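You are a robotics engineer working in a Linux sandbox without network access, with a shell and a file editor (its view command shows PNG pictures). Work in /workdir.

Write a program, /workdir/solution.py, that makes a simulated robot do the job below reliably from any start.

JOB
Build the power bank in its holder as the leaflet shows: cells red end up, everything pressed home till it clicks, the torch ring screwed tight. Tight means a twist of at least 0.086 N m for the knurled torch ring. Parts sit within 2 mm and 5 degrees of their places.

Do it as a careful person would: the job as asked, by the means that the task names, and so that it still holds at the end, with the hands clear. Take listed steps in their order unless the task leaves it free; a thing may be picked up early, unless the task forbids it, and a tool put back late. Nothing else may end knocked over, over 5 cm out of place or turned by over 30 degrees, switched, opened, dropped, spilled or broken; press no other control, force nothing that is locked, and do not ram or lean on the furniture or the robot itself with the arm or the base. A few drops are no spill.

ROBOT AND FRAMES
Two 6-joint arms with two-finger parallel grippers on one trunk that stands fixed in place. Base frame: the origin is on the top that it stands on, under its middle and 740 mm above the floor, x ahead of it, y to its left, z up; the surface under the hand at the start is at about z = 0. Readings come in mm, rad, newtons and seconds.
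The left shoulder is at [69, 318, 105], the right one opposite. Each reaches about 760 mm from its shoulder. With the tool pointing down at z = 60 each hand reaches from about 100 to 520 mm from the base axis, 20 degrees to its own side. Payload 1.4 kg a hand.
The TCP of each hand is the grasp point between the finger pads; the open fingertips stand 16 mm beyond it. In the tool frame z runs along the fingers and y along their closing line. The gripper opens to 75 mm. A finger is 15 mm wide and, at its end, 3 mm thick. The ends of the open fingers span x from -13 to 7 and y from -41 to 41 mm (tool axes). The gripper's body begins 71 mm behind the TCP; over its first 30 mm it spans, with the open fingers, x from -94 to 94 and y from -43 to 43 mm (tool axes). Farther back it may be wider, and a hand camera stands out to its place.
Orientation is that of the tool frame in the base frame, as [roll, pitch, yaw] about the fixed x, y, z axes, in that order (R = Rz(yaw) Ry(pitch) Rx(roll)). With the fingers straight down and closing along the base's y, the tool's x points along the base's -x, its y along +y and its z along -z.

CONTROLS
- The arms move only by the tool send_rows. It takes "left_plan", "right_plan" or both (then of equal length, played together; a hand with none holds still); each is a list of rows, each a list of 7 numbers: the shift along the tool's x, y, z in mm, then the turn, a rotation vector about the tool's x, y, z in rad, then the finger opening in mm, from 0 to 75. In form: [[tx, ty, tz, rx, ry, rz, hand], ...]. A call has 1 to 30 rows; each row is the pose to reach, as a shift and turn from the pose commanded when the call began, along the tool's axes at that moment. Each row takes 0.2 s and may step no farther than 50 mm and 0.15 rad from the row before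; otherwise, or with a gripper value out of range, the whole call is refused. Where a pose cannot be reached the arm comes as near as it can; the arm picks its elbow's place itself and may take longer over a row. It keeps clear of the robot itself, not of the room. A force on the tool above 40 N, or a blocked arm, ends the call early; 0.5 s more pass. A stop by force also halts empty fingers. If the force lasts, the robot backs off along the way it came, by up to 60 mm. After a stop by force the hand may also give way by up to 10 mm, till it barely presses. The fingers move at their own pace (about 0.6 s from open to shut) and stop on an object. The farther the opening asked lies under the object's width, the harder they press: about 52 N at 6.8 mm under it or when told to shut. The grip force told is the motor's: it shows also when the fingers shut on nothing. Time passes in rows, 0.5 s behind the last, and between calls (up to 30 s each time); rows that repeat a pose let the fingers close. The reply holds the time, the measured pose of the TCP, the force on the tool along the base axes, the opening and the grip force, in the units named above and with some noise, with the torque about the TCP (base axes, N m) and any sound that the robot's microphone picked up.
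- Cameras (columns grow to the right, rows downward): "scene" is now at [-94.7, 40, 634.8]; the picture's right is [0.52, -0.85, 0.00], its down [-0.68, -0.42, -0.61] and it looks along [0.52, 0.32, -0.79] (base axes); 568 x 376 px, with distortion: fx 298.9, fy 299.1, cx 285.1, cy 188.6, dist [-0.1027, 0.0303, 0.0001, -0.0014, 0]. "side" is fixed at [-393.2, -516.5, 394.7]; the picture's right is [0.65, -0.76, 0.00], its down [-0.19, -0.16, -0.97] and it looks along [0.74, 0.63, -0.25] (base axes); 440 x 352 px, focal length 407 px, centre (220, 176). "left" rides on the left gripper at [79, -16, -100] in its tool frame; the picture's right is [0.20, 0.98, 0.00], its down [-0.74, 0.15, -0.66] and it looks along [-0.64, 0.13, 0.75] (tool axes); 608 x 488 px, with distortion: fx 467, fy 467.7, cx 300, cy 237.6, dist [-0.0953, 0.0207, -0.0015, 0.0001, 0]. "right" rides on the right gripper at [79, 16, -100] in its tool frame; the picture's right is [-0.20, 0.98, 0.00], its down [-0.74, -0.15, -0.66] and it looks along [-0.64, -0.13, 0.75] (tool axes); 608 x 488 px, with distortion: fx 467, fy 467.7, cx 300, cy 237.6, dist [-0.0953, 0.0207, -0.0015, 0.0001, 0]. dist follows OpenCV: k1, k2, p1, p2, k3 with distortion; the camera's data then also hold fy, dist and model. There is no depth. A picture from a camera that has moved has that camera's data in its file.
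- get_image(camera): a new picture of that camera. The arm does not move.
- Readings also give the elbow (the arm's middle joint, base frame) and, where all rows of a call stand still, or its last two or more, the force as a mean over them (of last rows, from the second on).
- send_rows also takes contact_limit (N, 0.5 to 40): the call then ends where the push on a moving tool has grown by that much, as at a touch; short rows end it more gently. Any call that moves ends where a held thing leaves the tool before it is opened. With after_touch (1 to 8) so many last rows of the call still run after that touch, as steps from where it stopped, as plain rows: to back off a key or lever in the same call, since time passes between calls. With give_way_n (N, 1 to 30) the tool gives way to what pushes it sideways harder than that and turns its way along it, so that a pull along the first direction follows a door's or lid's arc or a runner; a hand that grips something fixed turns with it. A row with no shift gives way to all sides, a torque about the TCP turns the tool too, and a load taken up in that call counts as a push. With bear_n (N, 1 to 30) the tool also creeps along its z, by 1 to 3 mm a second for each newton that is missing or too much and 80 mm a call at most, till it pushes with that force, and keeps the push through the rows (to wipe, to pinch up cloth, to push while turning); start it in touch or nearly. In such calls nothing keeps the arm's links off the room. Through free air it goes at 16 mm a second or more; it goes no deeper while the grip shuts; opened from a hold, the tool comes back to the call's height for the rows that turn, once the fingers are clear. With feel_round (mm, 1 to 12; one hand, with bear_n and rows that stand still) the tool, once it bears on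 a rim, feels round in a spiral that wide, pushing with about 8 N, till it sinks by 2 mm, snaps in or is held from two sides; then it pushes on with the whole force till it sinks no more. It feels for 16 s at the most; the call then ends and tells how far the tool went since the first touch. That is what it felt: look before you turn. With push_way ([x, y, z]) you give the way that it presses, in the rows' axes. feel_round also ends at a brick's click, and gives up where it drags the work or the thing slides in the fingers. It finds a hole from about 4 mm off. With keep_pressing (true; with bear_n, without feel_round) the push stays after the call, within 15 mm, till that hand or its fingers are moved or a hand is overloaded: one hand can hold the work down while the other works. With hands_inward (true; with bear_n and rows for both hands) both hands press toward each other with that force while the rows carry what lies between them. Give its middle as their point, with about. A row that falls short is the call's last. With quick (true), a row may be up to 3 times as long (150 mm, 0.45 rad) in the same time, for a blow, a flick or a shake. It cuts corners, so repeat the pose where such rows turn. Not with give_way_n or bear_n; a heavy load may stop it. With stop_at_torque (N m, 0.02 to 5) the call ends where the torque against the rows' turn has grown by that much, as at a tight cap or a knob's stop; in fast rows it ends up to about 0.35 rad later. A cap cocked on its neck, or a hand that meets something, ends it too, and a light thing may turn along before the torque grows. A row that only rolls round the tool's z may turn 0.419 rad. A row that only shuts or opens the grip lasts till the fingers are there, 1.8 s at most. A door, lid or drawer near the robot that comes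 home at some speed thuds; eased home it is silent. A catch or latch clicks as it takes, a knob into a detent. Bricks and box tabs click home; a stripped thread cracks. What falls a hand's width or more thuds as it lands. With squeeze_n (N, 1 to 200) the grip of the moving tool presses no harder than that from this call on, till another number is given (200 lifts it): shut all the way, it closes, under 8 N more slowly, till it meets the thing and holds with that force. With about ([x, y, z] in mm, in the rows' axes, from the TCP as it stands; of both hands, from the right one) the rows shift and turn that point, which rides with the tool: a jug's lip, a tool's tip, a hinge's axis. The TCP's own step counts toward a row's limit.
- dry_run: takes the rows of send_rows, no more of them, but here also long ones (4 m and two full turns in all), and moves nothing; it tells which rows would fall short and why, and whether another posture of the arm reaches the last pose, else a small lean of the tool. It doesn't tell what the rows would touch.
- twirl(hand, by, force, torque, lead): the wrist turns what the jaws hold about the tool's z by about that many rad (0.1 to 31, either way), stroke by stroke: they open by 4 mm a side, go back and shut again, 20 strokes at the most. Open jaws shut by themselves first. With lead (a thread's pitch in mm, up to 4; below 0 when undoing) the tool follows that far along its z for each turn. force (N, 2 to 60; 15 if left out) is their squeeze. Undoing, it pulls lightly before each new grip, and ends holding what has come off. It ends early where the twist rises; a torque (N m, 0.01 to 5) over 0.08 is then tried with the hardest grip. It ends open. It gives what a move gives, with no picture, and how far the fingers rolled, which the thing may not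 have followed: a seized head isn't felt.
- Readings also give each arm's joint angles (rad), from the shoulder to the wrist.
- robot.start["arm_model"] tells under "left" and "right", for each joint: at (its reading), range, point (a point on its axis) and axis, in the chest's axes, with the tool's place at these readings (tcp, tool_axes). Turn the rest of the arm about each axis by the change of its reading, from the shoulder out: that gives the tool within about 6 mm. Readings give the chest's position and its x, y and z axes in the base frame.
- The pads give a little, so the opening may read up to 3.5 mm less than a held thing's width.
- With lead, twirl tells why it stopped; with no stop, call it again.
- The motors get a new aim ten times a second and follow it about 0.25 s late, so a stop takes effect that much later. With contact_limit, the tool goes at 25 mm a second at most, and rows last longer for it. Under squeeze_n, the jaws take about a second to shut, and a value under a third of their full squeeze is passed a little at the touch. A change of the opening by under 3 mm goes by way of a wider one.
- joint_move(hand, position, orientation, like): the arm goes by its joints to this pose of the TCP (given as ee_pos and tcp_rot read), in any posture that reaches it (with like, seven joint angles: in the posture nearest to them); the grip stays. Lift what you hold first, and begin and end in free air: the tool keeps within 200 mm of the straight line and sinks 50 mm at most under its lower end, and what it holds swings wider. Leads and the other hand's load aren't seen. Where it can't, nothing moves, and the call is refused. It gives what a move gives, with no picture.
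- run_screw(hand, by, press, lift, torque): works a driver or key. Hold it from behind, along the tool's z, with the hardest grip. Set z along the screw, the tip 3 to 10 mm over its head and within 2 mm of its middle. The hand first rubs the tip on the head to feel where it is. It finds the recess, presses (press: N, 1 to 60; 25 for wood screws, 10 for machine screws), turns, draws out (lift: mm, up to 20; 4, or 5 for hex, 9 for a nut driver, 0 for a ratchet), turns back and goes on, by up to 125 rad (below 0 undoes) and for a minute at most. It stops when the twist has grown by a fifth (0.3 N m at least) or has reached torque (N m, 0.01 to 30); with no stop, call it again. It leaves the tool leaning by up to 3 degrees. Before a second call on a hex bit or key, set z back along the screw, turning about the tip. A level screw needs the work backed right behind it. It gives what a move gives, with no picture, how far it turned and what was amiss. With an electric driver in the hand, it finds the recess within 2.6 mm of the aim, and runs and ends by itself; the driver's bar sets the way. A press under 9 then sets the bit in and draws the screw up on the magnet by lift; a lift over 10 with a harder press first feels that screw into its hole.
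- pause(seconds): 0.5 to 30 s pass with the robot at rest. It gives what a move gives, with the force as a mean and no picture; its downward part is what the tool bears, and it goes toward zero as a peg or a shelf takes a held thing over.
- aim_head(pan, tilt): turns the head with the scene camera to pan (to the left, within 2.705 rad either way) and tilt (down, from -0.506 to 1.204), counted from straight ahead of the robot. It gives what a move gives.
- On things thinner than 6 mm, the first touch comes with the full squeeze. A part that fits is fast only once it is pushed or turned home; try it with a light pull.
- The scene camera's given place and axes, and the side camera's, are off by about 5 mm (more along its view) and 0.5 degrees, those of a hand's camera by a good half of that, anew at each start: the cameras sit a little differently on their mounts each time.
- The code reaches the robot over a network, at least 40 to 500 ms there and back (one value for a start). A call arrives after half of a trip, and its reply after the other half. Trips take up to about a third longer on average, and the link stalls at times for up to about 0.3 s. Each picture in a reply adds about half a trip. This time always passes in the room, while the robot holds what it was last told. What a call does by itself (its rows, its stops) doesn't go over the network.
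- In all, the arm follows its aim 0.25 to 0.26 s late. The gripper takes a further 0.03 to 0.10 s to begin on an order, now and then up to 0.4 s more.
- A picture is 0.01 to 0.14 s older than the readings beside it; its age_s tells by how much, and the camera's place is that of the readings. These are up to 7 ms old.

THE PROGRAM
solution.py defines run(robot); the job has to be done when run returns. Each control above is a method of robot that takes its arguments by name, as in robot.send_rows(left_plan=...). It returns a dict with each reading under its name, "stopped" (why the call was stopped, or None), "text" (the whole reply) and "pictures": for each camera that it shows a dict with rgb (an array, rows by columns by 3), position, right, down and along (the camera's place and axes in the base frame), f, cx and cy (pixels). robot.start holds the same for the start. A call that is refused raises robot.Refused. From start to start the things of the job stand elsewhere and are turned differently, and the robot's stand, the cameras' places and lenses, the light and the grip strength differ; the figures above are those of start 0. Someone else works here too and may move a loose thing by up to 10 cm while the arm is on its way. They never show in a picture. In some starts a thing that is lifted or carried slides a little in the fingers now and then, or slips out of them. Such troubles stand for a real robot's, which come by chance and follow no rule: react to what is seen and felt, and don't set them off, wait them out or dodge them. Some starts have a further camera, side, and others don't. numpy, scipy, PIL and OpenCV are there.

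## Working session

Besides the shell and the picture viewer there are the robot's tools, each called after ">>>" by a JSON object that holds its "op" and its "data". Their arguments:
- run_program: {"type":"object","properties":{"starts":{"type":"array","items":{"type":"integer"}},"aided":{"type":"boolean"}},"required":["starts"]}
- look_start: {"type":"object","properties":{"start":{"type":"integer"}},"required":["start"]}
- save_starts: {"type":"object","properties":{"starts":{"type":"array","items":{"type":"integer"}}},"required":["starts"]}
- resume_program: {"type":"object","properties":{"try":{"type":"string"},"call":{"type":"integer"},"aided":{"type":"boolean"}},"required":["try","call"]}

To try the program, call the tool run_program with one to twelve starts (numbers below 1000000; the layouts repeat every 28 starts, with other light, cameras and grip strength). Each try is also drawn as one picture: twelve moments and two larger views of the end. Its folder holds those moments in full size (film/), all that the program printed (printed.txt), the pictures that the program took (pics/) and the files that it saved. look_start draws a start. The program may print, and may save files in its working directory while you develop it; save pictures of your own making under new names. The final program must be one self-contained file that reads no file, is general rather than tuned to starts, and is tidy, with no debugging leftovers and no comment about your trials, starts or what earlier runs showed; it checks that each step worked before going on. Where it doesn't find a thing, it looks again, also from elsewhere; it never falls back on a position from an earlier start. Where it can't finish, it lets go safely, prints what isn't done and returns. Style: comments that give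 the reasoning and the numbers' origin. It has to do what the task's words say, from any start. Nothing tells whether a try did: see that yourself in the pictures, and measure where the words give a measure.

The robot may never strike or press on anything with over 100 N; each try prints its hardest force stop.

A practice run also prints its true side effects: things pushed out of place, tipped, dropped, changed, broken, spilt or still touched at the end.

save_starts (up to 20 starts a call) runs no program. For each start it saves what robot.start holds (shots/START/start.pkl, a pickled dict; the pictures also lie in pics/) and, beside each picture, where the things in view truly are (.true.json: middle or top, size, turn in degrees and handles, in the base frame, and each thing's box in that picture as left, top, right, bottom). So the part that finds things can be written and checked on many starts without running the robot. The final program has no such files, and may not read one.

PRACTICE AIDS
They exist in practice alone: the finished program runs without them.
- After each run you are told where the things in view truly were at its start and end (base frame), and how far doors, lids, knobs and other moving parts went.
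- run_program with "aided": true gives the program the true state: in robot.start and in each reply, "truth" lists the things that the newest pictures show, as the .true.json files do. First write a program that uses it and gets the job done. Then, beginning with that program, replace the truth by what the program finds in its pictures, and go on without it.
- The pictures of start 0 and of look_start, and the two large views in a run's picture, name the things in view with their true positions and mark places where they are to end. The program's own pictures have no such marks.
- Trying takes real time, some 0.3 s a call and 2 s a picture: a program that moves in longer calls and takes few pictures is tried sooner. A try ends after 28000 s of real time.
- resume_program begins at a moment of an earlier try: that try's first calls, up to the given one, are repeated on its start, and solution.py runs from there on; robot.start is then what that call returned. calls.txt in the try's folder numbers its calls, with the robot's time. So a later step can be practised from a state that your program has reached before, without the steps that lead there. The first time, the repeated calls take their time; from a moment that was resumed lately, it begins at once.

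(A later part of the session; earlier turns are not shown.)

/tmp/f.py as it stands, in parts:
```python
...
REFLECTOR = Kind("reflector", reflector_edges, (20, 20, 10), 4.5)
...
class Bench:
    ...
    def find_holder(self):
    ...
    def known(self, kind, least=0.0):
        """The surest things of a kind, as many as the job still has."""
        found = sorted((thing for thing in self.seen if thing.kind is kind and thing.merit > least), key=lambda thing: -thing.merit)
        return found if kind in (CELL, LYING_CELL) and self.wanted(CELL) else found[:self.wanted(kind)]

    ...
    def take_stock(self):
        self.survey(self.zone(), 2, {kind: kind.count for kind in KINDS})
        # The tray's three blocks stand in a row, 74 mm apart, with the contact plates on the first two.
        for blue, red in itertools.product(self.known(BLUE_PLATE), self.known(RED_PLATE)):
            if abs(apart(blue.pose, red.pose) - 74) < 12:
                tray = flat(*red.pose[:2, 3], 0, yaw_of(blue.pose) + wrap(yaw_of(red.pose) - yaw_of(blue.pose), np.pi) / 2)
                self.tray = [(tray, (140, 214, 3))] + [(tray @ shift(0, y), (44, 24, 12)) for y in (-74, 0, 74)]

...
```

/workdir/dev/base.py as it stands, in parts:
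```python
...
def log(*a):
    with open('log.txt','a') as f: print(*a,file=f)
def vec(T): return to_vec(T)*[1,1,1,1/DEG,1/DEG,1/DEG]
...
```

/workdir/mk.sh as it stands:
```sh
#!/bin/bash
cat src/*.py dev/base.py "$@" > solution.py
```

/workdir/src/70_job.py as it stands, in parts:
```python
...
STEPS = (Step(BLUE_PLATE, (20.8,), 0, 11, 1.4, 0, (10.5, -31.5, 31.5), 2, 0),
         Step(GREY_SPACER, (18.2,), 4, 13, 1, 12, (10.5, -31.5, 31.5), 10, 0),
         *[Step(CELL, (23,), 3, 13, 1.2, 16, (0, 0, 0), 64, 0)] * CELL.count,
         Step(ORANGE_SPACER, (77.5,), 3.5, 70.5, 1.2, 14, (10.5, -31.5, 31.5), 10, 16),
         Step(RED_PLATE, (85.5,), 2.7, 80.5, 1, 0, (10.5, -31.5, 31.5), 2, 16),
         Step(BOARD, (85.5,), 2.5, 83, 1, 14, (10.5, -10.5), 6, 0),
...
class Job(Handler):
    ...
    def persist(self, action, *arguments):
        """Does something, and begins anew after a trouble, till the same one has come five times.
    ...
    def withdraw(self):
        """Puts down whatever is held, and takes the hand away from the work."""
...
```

```bash
cd /workdir && cat src/70_job.py | grep -v "#D$"
```

```text
# ----------------------------------------------------------------------------
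# The job.
# ----------------------------------------------------------------------------
# A step of the leaflet. Heights are those of the part's underside over the table: where it is stopped if it misses
# (entries), how much deeper it can go while held, and where it ends. It still goes in from play mm off.
# force makes it click; 0 if it only lies there.
# Last come where the fingertips can press on it: their places along it, its height there and their opening.
Step = collections.namedtuple("Step", "kind entries depth seat play force spots top opening")
STEPS = (Step(BLUE_PLATE, (20.8,), 0, 11, 1.4, 0, (10.5, -31.5, 31.5), 2, 0),
         Step(GREY_SPACER, (18.2,), 4, 13, 1, 12, (10.5, -31.5, 31.5), 10, 0),
         *[Step(CELL, (23,), 3, 13, 1.2, 16, (0, 0, 0), 64, 0)] * CELL.count,
         Step(ORANGE_SPACER, (77.5,), 3.5, 70.5, 1.2, 14, (10.5, -31.5, 31.5), 10, 16),
         Step(RED_PLATE, (85.5,), 2.7, 80.5, 1, 0, (10.5, -31.5, 31.5), 2, 16),
         Step(BOARD, (85.5,), 2.5, 83, 1, 14, (10.5, -10.5), 6, 0),
         Step(SLEEVE, (78.5, 18.2), 2.8, 13.5, 1, 14, (0, 0, 0), 80, 48),  # over the orange spacer (2 mm down it), then the foot
         Step(COVER, (92,), 3.5, 88, 0.8, 16, (0, 0), 18, 20),
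         Step(REFLECTOR, (106,), 4, 98, 0.7, 0, (0, 0), 10, 10),
         Step(RING, (106.5,), 3.3, 103.7, 0.6, 0, (), 12, 0))
RING_HOME = 99  # the ring's height when it is screwed down, three turns after its thread takes
TIGHT = 0.086  # N m


class Job(Handler):
    begun = None  # the grip and the place of the part that is on its way in

    def fast(self, more=0):
        """Whether the catches of all parts built in so far, and of so many more, were heard to take and still hold."""
        return sum(arm.snaps - arm.pops for arm in self.arms) >= sum(step.force > 0 for step in STEPS[:len(self.built)]) + more

    def facings(self):
        """The ways along the holder (1, -1 or both) in which the hands face with the least turn of their wrists."""
        return {1 if arm.outward(self.holder)[0] @ self.holder[:3, 0] > 0 else -1 for arm in self.arms}

    def places(self, step):
        """Where a step's part belongs, in the holder's frame, in each way that the hand may face."""
        if step.kind is CELL:
            # Row by row, away from the camera first, so that no cell hides the next one's foot.
            free = [at for at in GRID if all(apart(shift(*at), thing.pose) > 9 for thing in self.built if thing.kind is CELL)]
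            return [flat(*min(free, key=lambda at: (at[1], -way * at[0])), step.seat, np.arccos(way)) for way in self.facings]
        place = shift(z=step.seat)
        if step.kind in (RED_PLATE, BOARD):  # they go on the pins of the orange spacer, which sways with the cells
            spacer = next(thing.pose for thing in self.built if thing.kind is ORANGE_SPACER)
            place = flat(*spacer[:2, 3], step.seat, yaw_of(spacer))
        return self.turnings(step.kind, [place])

    def goals(self, step):
        """The poses over those places from which the part goes in."""
        return [self.holder @ place @ shift(z=step.entries[0] - step.seat) for place in self.places(step)]

    def clear_base(self, step):
        """To get at a small part right by its base, the hand leans so far back that the growing work would be in its way.
        So such a part is moved out beforehand."""
        for thing in self.known(step.kind):
            arm = self.nearest(thing)
            while thing in self.things and thing.tries < 5 and arm.outward(thing.pose)[1] < 100:
                thing.tries += 1
                if self.inspect(thing, arm, arm.bearing(thing.pose)) and not (thing.missed and self.rake(thing)):
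                    self.make_way(thing, self.goals(step))

    def look_past(self, arm):
        """Measures the work, and in the same picture the held thing unless the cells hide its lower end.
        Once the sleeve is round them, it hides all of the work but the board, which shows in its mouth."""
        def in_mouth(eye):
            edges = moved(self.built[-1].pose, board_edges, eye)
            return edges[through_mouth(eye, edges, (T @ arm.held)[2, 3] + SLEEVE.size[2])]

        T, kind = inv(self.holder) @ arm.pose, arm.thing.kind
        cells = [thing.box for thing in self.built if thing.kind is CELL]
        if kind is SLEEVE and (T @ arm.held)[2, 3] < 50:
            self.weigh_up(arm, sleeve_outline)
            arm.view.clear[:] = True
            return self.fix(arm, arm.view, in_mouth)
        plain = not self.behind((T @ arm.model.mount)[:3, 3], [(T @ arm.held)[:3, 3]], cells)[0]
        self.weigh_up(arm, kind.held_edges if plain else None)
        self.fix(arm, arm.view)

    def peek(self, arm, goal):
        """A large part hides the work under it. So the hand first stops aside, where edges that run both ways show."""
        over = shift(z=max(14, self.stack + 9 - goal[2, 3])) @ goal

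        def shown(offset):
            camera = inv(self.holder) @ over @ shift(*offset) @ inv(arm.held) @ arm.model.mount
            edges = self.work_edges(camera[:3, 3])
            edges = edges[arm.view.sees(arm.view.project(apply(inv(camera), edges[:, :3])), 8)]
            return min(24, *(edges[:, 6:8] ** 2).sum(0)) - np.hypot(*offset) / 25

        for offset in sorted(itertools.product((0, -25, -50, -75), (0, -45, 45, -65, 65, -85, 85)), key=shown, reverse=True):
            T = over @ shift(*offset) @ inv(arm.held)
            if arm.room(T) > -0.1 and arm.travel(arm.aloft(arm.leaning(T), over[2, 3], arm.load), self.ceiling):
                self.look_past(arm)
                break
        arm.follow([arm.aloft(arm.leaning(over @ inv(arm.held)), over[2, 3], arm.load)], 0.6)

    def sink_beside(self, arm, goal):
        """Stops the held cell 11 mm above the others to see how it hangs, and brings its foot straight down toward goal."""
        self.travel(arm, arm.leaning(shift(z=66) @ goal @ inv(arm.held), arm.held))
        self.look_past(arm)
        arm.follow([arm.leaning(inv(arm.local) @ shift(z=z) @ goal @ inv(arm.held), arm.held) for z in (63, 62, 61, 55, 45, 30, 14)], 0.4)

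    def enter(self, arm, step, goal):
        """Brings the held part over goal and lowers it by the step's depth. Each miss tells where the opening is not;
        the next aim is where it then most likely is. The camera is least sure along x, its line of sight."""
        kind, depth, offsets = step.kind, step.depth, np.array(around(0.3, 10))
        odds = (1 + ((offsets / (1.7, 1.3)) ** 2).sum(1)) ** -2.5

        def takes(offset):
            return np.exp(-((offsets - offset) ** 2).sum(1) / (2 * step.play ** 2))

        for count in range(16):
            aim = goal @ shift(*max(offsets, key=lambda offset: odds @ takes(offset)))
            for _ in range(3):
                arm.follow([arm.above(aim @ inv(arm.held), 5.5)], 0.25)
                self.look_past(arm)
                trimmed = arm.local @ arm.model.tool(arm.q + arm.need(arm.held, aim)[0]) @ arm.held
                if tilt_of(inv(aim) @ trimmed) < 1.2 * DEG and self.sunk(arm, goal) < -1.5:
                    break
            arm.line_up(arm.held, aim, 0.45, (3 if kind.round else 0.35) * DEG)
            arm.lower(arm.held, aim @ shift(z=-depth), free=False)
            if not depth:  # it is dropped in, so it has to hang right over the opening
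                if apart(arm.pose @ arm.held, goal) < 0.7 + 0.1 * count:
                    return
                continue
            if self.sunk(arm, goal) < 0.6 * depth and not self.fast(1):
                arm.push(4, TIP, 1)
            if self.sunk(arm, goal) > 0.45 * depth or self.fast(1):
                return
            if kind is REFLECTOR:  # only now that it rests on the neck is it known how low it hangs
                arm.held = inv(arm.pose) @ shift(z=self.sunk(arm, goal)) @ arm.pose @ arm.held
            odds *= (1 - 0.75 * takes((inv(goal) @ arm.pose @ arm.held)[:2, 3])) * (1 - 0.25 * takes((inv(goal) @ aim)[:2, 3]))
            arm.lower(arm.held, aim @ shift(z=4), free=False)
        raise Trouble(f"the {kind.name} does not go in")

    @staticmethod
    def sunk(arm, goal):
        return goal[2, 3] - (arm.pose @ arm.held)[2, 3]

    def lengthwise(self, arm):
        """The yaw along the holder that is nearest to the hand's, unless the wrist cannot turn so far."""
        yaw = yaw_of(arm.pose @ DOWN)
        yaw += wrap(yaw_of(self.holder) - yaw, np.pi)
        return yaw + np.pi * (abs(wrap(yaw - arm.bearing(self.holder))) > 122 * DEG)

    def touch(self, arm, spot, opening=0):
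        """Sets the fingertips on a spot, given in the holder's frame. Far from the arm's base they have to lean."""
        ahead = arm.bearing(self.holder @ shift(*spot))
        yaw = ahead + np.clip(wrap(self.lengthwise(arm) - ahead), -112 * DEG, 112 * DEG)
        upright = flat(*apply(self.holder, spot), yaw) @ DOWN @ inv(TIP)
        goal = arm.local @ arm.model.tool(arm.leaning(inv(arm.local) @ upright, TIP)) @ TIP
        arm.rise(goal[2, 3] + 8, 0.3)
        arm.opening = opening
        arm.follow([arm.above(goal @ inv(TIP), 6)], 0.3)
        arm.line_up(TIP, goal, 1.1, 5 * DEG)
        arm.lower(TIP, shift(z=-1.5) @ goal, free=False)

    def press(self, arm, step, place, proud):
        """Presses on a part, here and there and each time harder, till it clicks.
        Tells whether the fingertips found it at its right height, which they feel to about a millimetre."""
        heights = []
        for count, along in enumerate(step.spots):
            self.touch(arm, apply(place, (along, 0, step.top + proud)), step.opening)
            arm.push(max(step.force, 4) * (1 + 0.3 * count), TIP, (arm.pose @ TIP)[2, 3] - step.seat - step.top)
            heights.append((arm.pose @ TIP)[2, 3] - step.seat - step.top)
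            if step.force and self.fast():
                break
        return max(np.abs(heights), default=np.inf) < 1.2

    def press_again(self, kind):
        """If a catch has come undone, presses on the parts of this kind in turn till it takes again."""
        for step, part in zip(STEPS, self.built):
            if part.kind is kind and not self.fast():
                self.view_work(self.arms[0], *part.box)
                self.press(self.arms[0], step, part.pose, 1)

    def draw(self, arm, spot, way, most):
        """Draws what lies at a spot by way (both in the holder's frame) with the fingertips on it.
        The soft wrist gives way by 6 mm for each newton of friction, so they aim beyond, by up to most."""
        self.touch(arm, spot)
        start, way = arm.pose @ TIP, self.holder[:3, :3] @ way * (1, 1, 0)
        for beyond in np.arange(1.5, most + 1, 2):
            short = way - (arm.pose @ TIP - start)[:3, 3] * (1, 1, 0)
            if short @ way < np.linalg.norm(way):
                break
            aim = shift(*short * (1 + beyond / np.linalg.norm(short))) @ arm.pose
            arm.follow([arm.leaning(inv(arm.local) @ aim, TIP)], 0.1, free=False, bear=5)
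        arm.push(1, TIP, 0)

    def view_work(self, arm, place, size):
        """A picture of a box in the work, with the hand empty."""
        picture = self.look_over(arm, (self.holder @ place, size), self.lengthwise(arm))
        self.fix(arm, picture)
        return picture

    def locate(self, picture, part, level=False):
        """A part's pose in the holder's frame as the picture shows it, or None if it is not there.
        level takes its height and tilt as known, as they must be where only one small circle shows."""
        kind, guess = part.kind, inv(picture.pose) @ self.holder @ part.pose
        edges = {CELL: cell_top_edges, REFLECTOR: seated_reflector_edges}.get(kind, kind.edges)
        prior = spread(4, 4, 0.1, 0.1, 0.1, 1) if level or edges is not kind.edges else spread(2, 2, 3, 3, 3, 2)
        fit = best_fit(picture, edges, guess, prior, (5, 14), around(4, 2 * (kind is CELL)) + [(0, 0, 5)])
        return part.pose @ inv(guess) @ fit.pose if fit.share > 0.5 else None

    def sits(self, arm, part):
        """Looks at a part in the work. Tells whether it sits in its place, and gives its pose."""
        picture = self.view_work(arm, *part.box)
        seen = self.locate(picture, part)
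        seated = seen is not None and np.linalg.norm((seen - part.pose)[:3, 3]) < 1.8 and tilt_of(seen) < 3 * DEG
        if seated and part.kind in (ORANGE_SPACER, BOARD):  # they sway with the cells, and the next parts are guided by them
            level = self.locate(picture, part, True)
            part.pose = seen if level is None else level
        return seated, seen

    def set_in(self, arm, step, place):
        """Brings the held part into its place, pushes it home if the fingers have room, and lets go."""
        kind = step.kind
        goals = [self.holder @ place @ shift(z=entry - step.seat) for entry in step.entries]
        neighbours = [(place - thing.pose)[:2, 3] for thing in self.built if kind is thing.kind and apart(place, thing.pose) < 25]
        if step.entries[0] > 60:
            self.peek(arm, goals[0])
        elif neighbours:  # a cell comes down 4 mm farther from its neighbours, as the gap between them is only 3 mm
            self.sink_beside(arm, self.holder @ shift(*sum(neighbours) / 5) @ inv(self.holder) @ goals[0])
        else:
            self.travel(arm, arm.leaning(shift(z=14) @ goals[0] @ inv(arm.held)))
        if kind is SLEEVE:  # held aslant, it takes the foot a little beyond where the camera has it: 1.4 mm at 20 degrees
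            goals[1] = goals[1] @ shift(-4 * arm.held[2, 0])
        for goal in goals:
            if self.sunk(arm, goal) < -20:
                arm.straight(shift(z=9) @ goal @ inv(arm.held), pace=0.3, free=False)
            self.enter(arm, step, goal)
        # The sleeve's catch may pop open again if it takes while the fingers hold the sleeve.
        if step.force and kind is not SLEEVE and not any(abs(way[1]) > 10 for way in neighbours):
            for force in (step.force, 1.5 * step.force):
                if not self.fast(1):
                    arm.push(force, arm.held @ shift(z=kind.tip), -self.sunk(arm, self.holder @ place))
        if step.force and not self.fast(1) and any(arm.pops for arm in self.arms):  # eased out, a popped catch can click anew
            arm.lower(arm.held, shift(z=min(3, step.entries[-1] - step.seat - 1)) @ arm.pose @ arm.held, free=False)
        arm.let_go(2.5 if kind is CELL else 12)

    def settle(self, arm, step, part):
        """Looks at a part that was let go, and helps it home if need be. Tells whether it is home, and gives its pose."""
        seated, seen = self.sits(arm, part)
        if part.kind is BLUE_PLATE:  # caught on the foot's rim, it is drawn downhill: a grip on it there would lift the foot
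            for along in (0, -31.5, 31.5) * 2:
                if seen is not None and (tilt_of(seen) > 2 * DEG or seen[2, 3] > step.seat + 4):
                    spot = apply(seen, (along, 0, step.top))
                    self.draw(arm, spot, apply(part.pose, (along, 0, 0)) - spot + np.clip(30 * seen[:3, 2], -2, 2), 20)
                    seated, seen = self.sits(arm, part)
        if not seated:
            down = self.press(arm, step, part.pose, 8 if seen is None else max(0, seen[2, 3] - step.seat) + 30 * tilt_of(seen))
            seated, seen = self.sits(arm, part)
            seated |= down
        return seated or step.force > 0 and self.fast(), seen

    def put_in(self, step):
        """Fetches a step's part and builds it in. If a trouble has left it at its place, it goes on from there."""
        kind, places = step.kind, self.places(step)
        if self.begun and apart(self.busy.left, self.holder @ self.begun[1]) > 10:
            self.begun = None
        if not self.begun:
            if kind is ORANGE_SPACER:  # the last chance to get at the cells
                self.right_cells()
                self.press_again(CELL)
            elif kind is COVER:  # and at the board
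                self.press_again(BOARD)
            goals = self.goals(step)
            grip = self.fetch(kind, goals)
            self.begun = grip, next(place for place, goal in zip(places, goals) if goal is grip.goal)
        (grip, place), arm = self.begun, self.busy
        for _ in range(3):
            part = Thing(kind, place, merit=0)
            if arm.thing:
                self.set_in(arm, step, place)
            elif self.sits(arm, part)[1] is None:
                break
            self.seen = [thing for thing in self.seen if thing.kind is not kind or apart(thing.pose, arm.left) > 12]
            self.built.append(part)
            if step.force and not self.fast():
                self.press(arm, step, place, min(arm.left[2, 3], step.entries[-1]) - step.seat)
            # Cells that have clicked are looked at when all are in.
            home, seen = (True, place) if kind is CELL and self.fast() else self.settle(arm, step, part)
            if home:
                part.merit, self.begun = 1, None
                return
            self.built.remove(part)
            if seen is None:
                break
            self.seen.append(Thing(kind, self.holder @ seen))
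            self.pick(self.seen[-1], grip._replace(yaw=0))
        self.begun = None
        self.lost.add(kind)
        raise Trouble(f"the {kind.name} does not sit in its place")

    def right_cells(self):
        """A cell's top has a millimetre of play, but one that was brushed may lean farther, and the spacer takes only 1.5 mm.
        The fingertips draw it back."""
        arm, cells = self.arms[0], [thing for thing in self.built if thing.kind is CELL]
        for _ in range(5):
            picture = self.view_work(arm, np.eye(4), (102, 39, 77))
            tops = [(cell.pose, self.locate(picture, cell)) for cell in cells]
            leaning = [(place, seen) for place, seen in tops if seen is not None and apart(place, seen) > 1.6]
            for place, seen in sorted(leaning, key=lambda pair: -apart(*pair)):
                self.draw(arm, seen[:3, 3] + (0, 0, 64), (place - seen)[:3, 3], 3)
            if not leaning:
                break

    def screw(self, arm, ring):
        """Turns the ring down its thread (1.5 mm a turn) in half turns, with a light squeeze, so that the pads slip
        before anything can strip. Near the end it goes in short steps, as pads that slip for long run off the ring.
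        Once it stops, it is twisted with the hardest grip."""
        def hold(angle):
            height = max(RING_HOME, ring.pose[2, 3] - 1.5 * (90 - angle) / 360)
            return flat(*(self.holder @ ring.pose)[:2, 3], height, arm.bearing(self.holder) + angle * DEG) @ hold_at(0, RING.tip + 1)

        def arc(start, end):
            return [arm.leaning(inv(arm.local) @ hold(angle)) for angle in np.linspace(start, end, int(abs(end - start) / 8) + 2)[1:]]

        def take_hold():
            picture = arm.look()
            self.fix(arm, picture)
            seen = self.locate(picture, ring)
            if seen is not None:
                ring.pose = shift(*seen[:3, 3])
            arm.line_up(TIP, hold(90) @ TIP, 1, 4 * DEG)
            if abs((arm.pose - hold(90))[2, 3]) > 1.5:
                arm.lower(TIP, hold(90) @ TIP)

        self.travel(arm, arm.leaning(shift(z=18) @ hold(90)), 50)
        arm.straight(hold(90), pace=0.2)
        stopped = False
        for _ in range(20):
            take_hold()
            if stopped:
                arm.grip(0, squeeze_n=200)
                borne = [arm.twist(4 * TIGHT) for _ in range(3)]
                if min(borne[1:]) > 2 * TIGHT and arm.width > RING.size[1] - 4:
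                    return arm.grip(50)
                arm.grip(40)
            arm.grip(0, squeeze_n=15)
            stride = 30 if ring.pose[2, 3] < RING_HOME + 2 else 90
            for angle in range(90 - stride, -91, -stride):
                felt = -arm.STIFFNESS[5] * arm.follow(arc(angle + stride, angle), free=False, bear=2)[5]
                stopped = felt > TIGHT and stride == 30
                if stopped:
                    break
            arm.grip(50)
            arm.follow(arc(angle, 90))
        raise Trouble("the torch ring does not come tight")

    def persist(self, action, *arguments):
        """Does something, and begins anew after a trouble, till the same one has come five times.
        Two searches in vain are enough."""
        count, troubles = len(self.built), []
        while True:
            try:
                if troubles and self.busy:
                    self.recover()
                    del self.built[count:]
                return action(*arguments)
            except Exception as trouble:  # also a refused call, or a picture that leaves a fit nothing to work on
                troubles.append(str(trouble))
                if troubles.count(str(trouble)) == (2 if isinstance(trouble, NotFound) else 5) or len(troubles) == 10:
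                    raise
                print(f"Trying again, as {trouble}.")

    def work(self):
        steps = list(STEPS)
        try:
            self.persist(self.find_holder)
            self.persist(self.take_stock)
            for step in steps[-2:]:
                self.persist(self.clear_base, step)
            while steps:
                self.persist(self.put_in, steps[0])
                if steps[0].kind is RING:
                    self.persist(self.screw, self.arms[0], self.built[-1])
                del steps[0]
            self.persist(self.press_again, COVER)
            print("The power bank is built and the torch ring is tight." + " But a catch was not heard to take." * (not self.fast()))
        except Exception as trouble:
            print(f"Stopped, as {trouble}. Not done:", ", ".join(step.kind.name for step in steps) or "a last press on the cover")
        self.withdraw()

    def withdraw(self):
        """Puts down whatever is held, and takes the hand away from the work."""
        for _ in range(3):
            try:
                if self.busy:
                    self.recover()
                return self.park()
            except Exception as trouble:
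                print(f"The hand is not clear yet, as {trouble}.")


def run(robot):
    Job(robot).work()
```

```bash
cd /workdir && cat dev/base.py | head -60; grep -n "#D$" src/*.py | wc -l; cat > dev/cb.py <<'EOF'
CAP=420
def main(robot):
    j=Job(robot);j.find_holder();j.take_stock()
    log('=== clear','t',max(a.reply['clock'] for a in j.arms),'call',robot.n)
    try: j.persist(j.clear_base,STEPS[-2])
    except (Trouble,robot.Refused): log('TROUBLE: GAVE UP')
    log('refl now',[vec(t.pose) for t in j.known(REFLECTOR)])
    j.withdraw()
EOF
./mk.sh dev/cb.py; python -c "import solution"
```

```text
import pickle,os,time,traceback
cv2.setNumThreads(1)
np.set_printoptions(precision=2,suppress=True,linewidth=250)
CAP=3200;LOG=[];VIEWS=[]
def log(*a):
    with open('log.txt','a') as f: print(*a,file=f)
def vec(T): return to_vec(T)*[1,1,1,1/DEG,1/DEG,1/DEG]
class Cap(BaseException): pass
class Rec:
    def __init__(s,robot,n0=0): s.r=robot;s.start=robot.start;s.Refused=robot.Refused;s.n=n0
    def __getstate__(s): return {'n':s.n}
    def __setstate__(s,d): s.__dict__.update(d)
    def __getattr__(s,n):
        if n.startswith('__'): raise AttributeError(n)
        def f(**k):
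            r=getattr(s.r,n)(**k);s.n+=1
            LOG.append((s.n,n,{a:b for a,b in k.items() if 'plan' not in a},{a:b for a,b in r.items() if a not in('pictures','text')}))
            ex={a:b for a,b in r.items() if not a.startswith(('left_','right_','chest','head','stops so')) and a not in('pictures','text','truth','clock','taken') and 'joints allow' not in a and b}
            if ex: log('   #',s.n,n,str(ex)[:330])
            if r.get('clock',0)>CAP: raise Cap('time cap')
            return r
        return f
def keep(arm,p,tag,**k):
    if not hasattr(p,'jpg'): p.jpg=cv2.imencode('.jpg',p.rgb[:,:,::-1],[cv2.IMWRITE_JPEG_QUALITY,96,cv2.IMWRITE_JPEG_SAMPLING_FACTOR,cv2.IMWRITE_JPEG_SAMPLING_FACTOR_444])[1]
    VIEWS.append(dict(tag=tag,n=arm.robot.n,jpg=p.jpg,focal=p.focal,centre=p.centre,dist=p.dist,pose=p.pose,clear=cv2.imencode('.png',p.clear.astype(np.uint8))[1],q=arm.q,width=arm.width,hand=arm.hand,mount=arm.model.mount,**k))
def truly(T,kind):
    for l in LOG[::-1]:
        if l[1]=='get_image': return [(t['centre'],t['yaw'],t['tilt']) for t in l[3].get('truth',[]) if {'cover':'top','cell':'lithium'}.get(kind.name,kind.name) in t['name'] and np.linalg.norm(np.array(t['centre'][:2])-T[:2,3])<(14 if kind is CELL else 60)]
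def run(robot):
    import sys,types
    m=types.ModuleType('sol');m.__dict__.update(globals());sys.modules['sol']=m
    for v in list(globals().values()):
        if isinstance(v,(type,types.FunctionType)) and v.__module__==__name__: v.__module__='sol'
    t=time.time()
    try: main(Rec(robot))
    except (Exception,Cap): log(traceback.format_exc());print(traceback.format_exc()[-300:])
    finally: log('end',len(LOG),'calls',round(time.time()-t),'s, cpu',round(time.process_time()));pickle.dump((LOG,VIEWS),open('log.pkl','wb'))
46
```

>>> {"op": "run_program", "data": {"starts": [125,69,41], "aided": true}}

```text
start 125: the program ran to its end; ended at 243 s after 333 calls; force stops 0; side effects: none; picture: runs/050_start125/film.png
truly, at the start (base frame, mm): blue contact plate middle [317.0, 662.0, 13.0], turned -98.0 degrees; red contact plate middle [390.0, 649.0, 13.0], turned -102.0 degrees; grey cell spacer middle [171.0, 622.0, 5.0], turned -135.0 degrees; lithium cell middle [278.0, 345.0, 33.0], turned -162.0 degrees; lithium cell middle [232.0, 225.0, 37.0], turned -48.0 degrees; lithium cell middle [228.0, 185.0, 37.0], turned -1.0 degrees; lithium cell middle [224.0, 145.0, 37.0], turned 46.0 degrees; lithium cell middle [421.0, 82.0, 33.0], turned 54.0 degrees; lithium cell middle [395.0, 490.0, 33.0], turned 36.0 degrees; lithium cell middle [412.0, 338.0, 33.0], turned 97.0 degrees; lithium cell middle [315.0, 213.0, 37.0], turned 107.0 degrees; lithium cell middle [321.0, 173.0, 37.0], turned 154.0 degrees; lithium cell middle [327.0, 133.0, 37.0], turned -159.0 degrees; orange cell spacer middle [416.0, 185.0, 8.0], turned 124.0 degrees; power bank board middle [166.0, 401.0, 7.0], turned -33.0 degrees; blue metal sleeve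 middle [582.0, 126.0, 40.0], turned -153.0 degrees
truly, at the end (base frame, mm): blue contact plate middle [317.0, 662.0, 13.0], turned -98.0 degrees; red contact plate middle [390.0, 649.0, 13.0], turned -102.0 degrees; torch reflector middle [139.0, 318.0, 5.0], turned -35.0 degrees; grey cell spacer middle [171.0, 622.0, 5.0], turned -135.0 degrees; lithium cell middle [325.0, 324.0, 9.0], turned 93.0 degrees; lithium cell middle [232.0, 224.0, 37.0], turned -48.0 degrees; lithium cell middle [228.0, 185.0, 37.0], turned -1.0 degrees; lithium cell middle [224.0, 145.0, 37.0], turned 46.0 degrees; lithium cell middle [421.0, 82.0, 33.0], turned 54.0 degrees; lithium cell middle [395.0, 490.0, 33.0], turned 36.0 degrees; lithium cell middle [412.0, 338.0, 33.0], turned 97.0 degrees; lithium cell middle [315.0, 213.0, 37.0], turned 107.0 degrees; lithium cell middle [321.0, 173.0, 37.0], turned 154.0 degrees; lithium cell middle [327.0, 133.0, 37.0], turned -159.0 degrees; orange cell spacer middle [416.0, 185.0, 8.0], turned 124.0 degrees; power bank board middle [166.0, 401.0, 7.0], turned -33.0 degrees

start 69: the program ran to its end; ended at 382 s after 512 calls; force stops 0; side effects: none; picture: runs/050_start69/film.png
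truly, at the start (base frame, mm): blue contact plate middle [317.0, 662.0, 13.0], turned -98.0 degrees; red contact plate middle [390.0, 649.0, 13.0], turned -102.0 degrees; torch reflector middle [139.0, 318.0, 5.0], turned -35.0 degrees; grey cell spacer middle [171.0, 622.0, 5.0], turned -135.0 degrees; lithium cell middle [278.0, 345.0, 33.0], turned -162.0 degrees; lithium cell middle [232.0, 225.0, 37.0], turned -48.0 degrees; lithium cell middle [228.0, 185.0, 37.0], turned -1.0 degrees; lithium cell middle [224.0, 145.0, 37.0], turned 46.0 degrees; lithium cell middle [421.0, 82.0, 33.0], turned 54.0 degrees; lithium cell middle [395.0, 490.0, 33.0], turned 36.0 degrees; lithium cell middle [412.0, 338.0, 33.0], turned 97.0 degrees; lithium cell middle [315.0, 213.0, 37.0], turned 107.0 degrees; lithium cell middle [321.0, 173.0, 37.0], turned 154.0 degrees; lithium cell middle [327.0, 133.0, 37.0], turned -159.0 degrees; orange cell spacer middle [416.0, 185.0, 8.0], turned 124.0 degrees; power bank board middle [166.0, 401.0, 7.0], turned -33.0 degrees
truly, at the end (base frame, mm): blue contact plate middle [317.0, 662.0, 13.0], turned -98.0 degrees; red contact plate middle [390.0, 649.0, 13.0], turned -102.0 degrees; torch reflector middle [148.0, 383.0, 5.0], turned -31.0 degrees; grey cell spacer middle [171.0, 622.0, 5.0], turned -135.0 degrees; lithium cell middle [242.0, 363.0, 9.0], turned -178.0 degrees; lithium cell middle [232.0, 225.0, 37.0], turned -48.0 degrees; lithium cell middle [228.0, 185.0, 37.0], turned -1.0 degrees; lithium cell middle [224.0, 145.0, 37.0], turned 46.0 degrees; lithium cell middle [421.0, 82.0, 33.0], turned 54.0 degrees; lithium cell middle [395.0, 490.0, 33.0], turned 36.0 degrees; lithium cell middle [412.0, 338.0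, 33.0], turned 97.0 degrees; lithium cell middle [315.0, 213.0, 37.0], turned 107.0 degrees; lithium cell middle [321.0, 173.0, 37.0], turned 154.0 degrees; lithium cell middle [327.0, 133.0, 37.0], turned -159.0 degrees; orange cell spacer middle [416.0, 185.0, 8.0], turned 124.0 degrees; power bank board middle [219.0, 480.0, 7.0], turned 85.0 degrees
Trying again, as the arm was stopped: left hand out of reach, approached as far as the arm can.
Trying again, as the fingers missed the reflector.

start 41: the program ran to its end; ended at 379 s after 410 calls; force stops 0; side effects: none; picture: runs/050_start41/film.png
truly, at the start (base frame, mm): blue contact plate middle [317.0, 662.0, 13.0], turned -98.0 degrees; red contact plate middle [390.0, 649.0, 13.0], turned -102.0 degrees; torch reflector middle [139.0, 318.0, 5.0], turned -35.0 degrees; grey cell spacer middle [171.0, 622.0, 5.0], turned -135.0 degrees; lithium cell middle [278.0, 345.0, 33.0], turned -162.0 degrees; lithium cell middle [232.0, 225.0, 37.0], turned -48.0 degrees; lithium cell middle [228.0, 185.0, 37.0], turned -1.0 degrees; lithium cell middle [224.0, 145.0, 37.0], turned 46.0 degrees; lithium cell middle [421.0, 82.0, 33.0], turned 54.0 degrees; lithium cell middle [395.0, 490.0, 33.0], turned 36.0 degrees; lithium cell middle [412.0, 338.0, 33.0], turned 97.0 degrees; lithium cell middle [315.0, 213.0, 37.0], turned 107.0 degrees; lithium cell middle [321.0, 173.0, 37.0], turned 154.0 degrees; lithium cell middle [327.0, 133.0, 37.0], turned -159.0 degrees; orange cell spacer middle [416.0, 185.0, 8.0], turned 124.0 degrees; power bank board middle [166.0, 401.0, 7.0], turned -33.0 degrees
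truly, at the end (base frame, mm): blue contact plate middle [317.0, 662.0, 13.0], turned -98.0 degrees; red contact plate middle [390.0, 649.0, 13.0], turned -102.0 degrees; torch reflector middle [218.0, 487.0, 5.0], turned 61.0 degrees; grey cell spacer middle [171.0, 622.0, 5.0], turned -135.0 degrees; lithium cell middle [236.0, 430.0, 33.0], turned -174.0 degrees; lithium cell middle [232.0, 225.0, 37.0], turned -48.0 degrees; lithium cell middle [228.0, 185.0, 37.0], turned -1.0 degrees; lithium cell middle [224.0, 145.0, 37.0], turned 46.0 degrees; lithium cell middle [421.0, 82.0, 33.0], turned 54.0 degrees; lithium cell middle [395.0, 490.0, 33.0], turned 36.0 degrees; lithium cell middle [412.0, 338.0, 33.0], turned 97.0 degrees; lithium cell middle [315.0, 213.0, 37.0], turned 107.0 degrees; lithium cell middle [321.0, 173.0, 37.0], turned 154.0 degrees; lithium cell middle [327.0, 133.0, 37.0], turned -159.0 degrees; orange cell spacer middle [416.0, 185.0, 8.0], turned 124.0 degrees; power bank board middle [166.0, 401.0, 7.0], turned -33.0 degrees
Trying again, as the arm was stopped: left hand out of reach, approached as far as the arm can.
```

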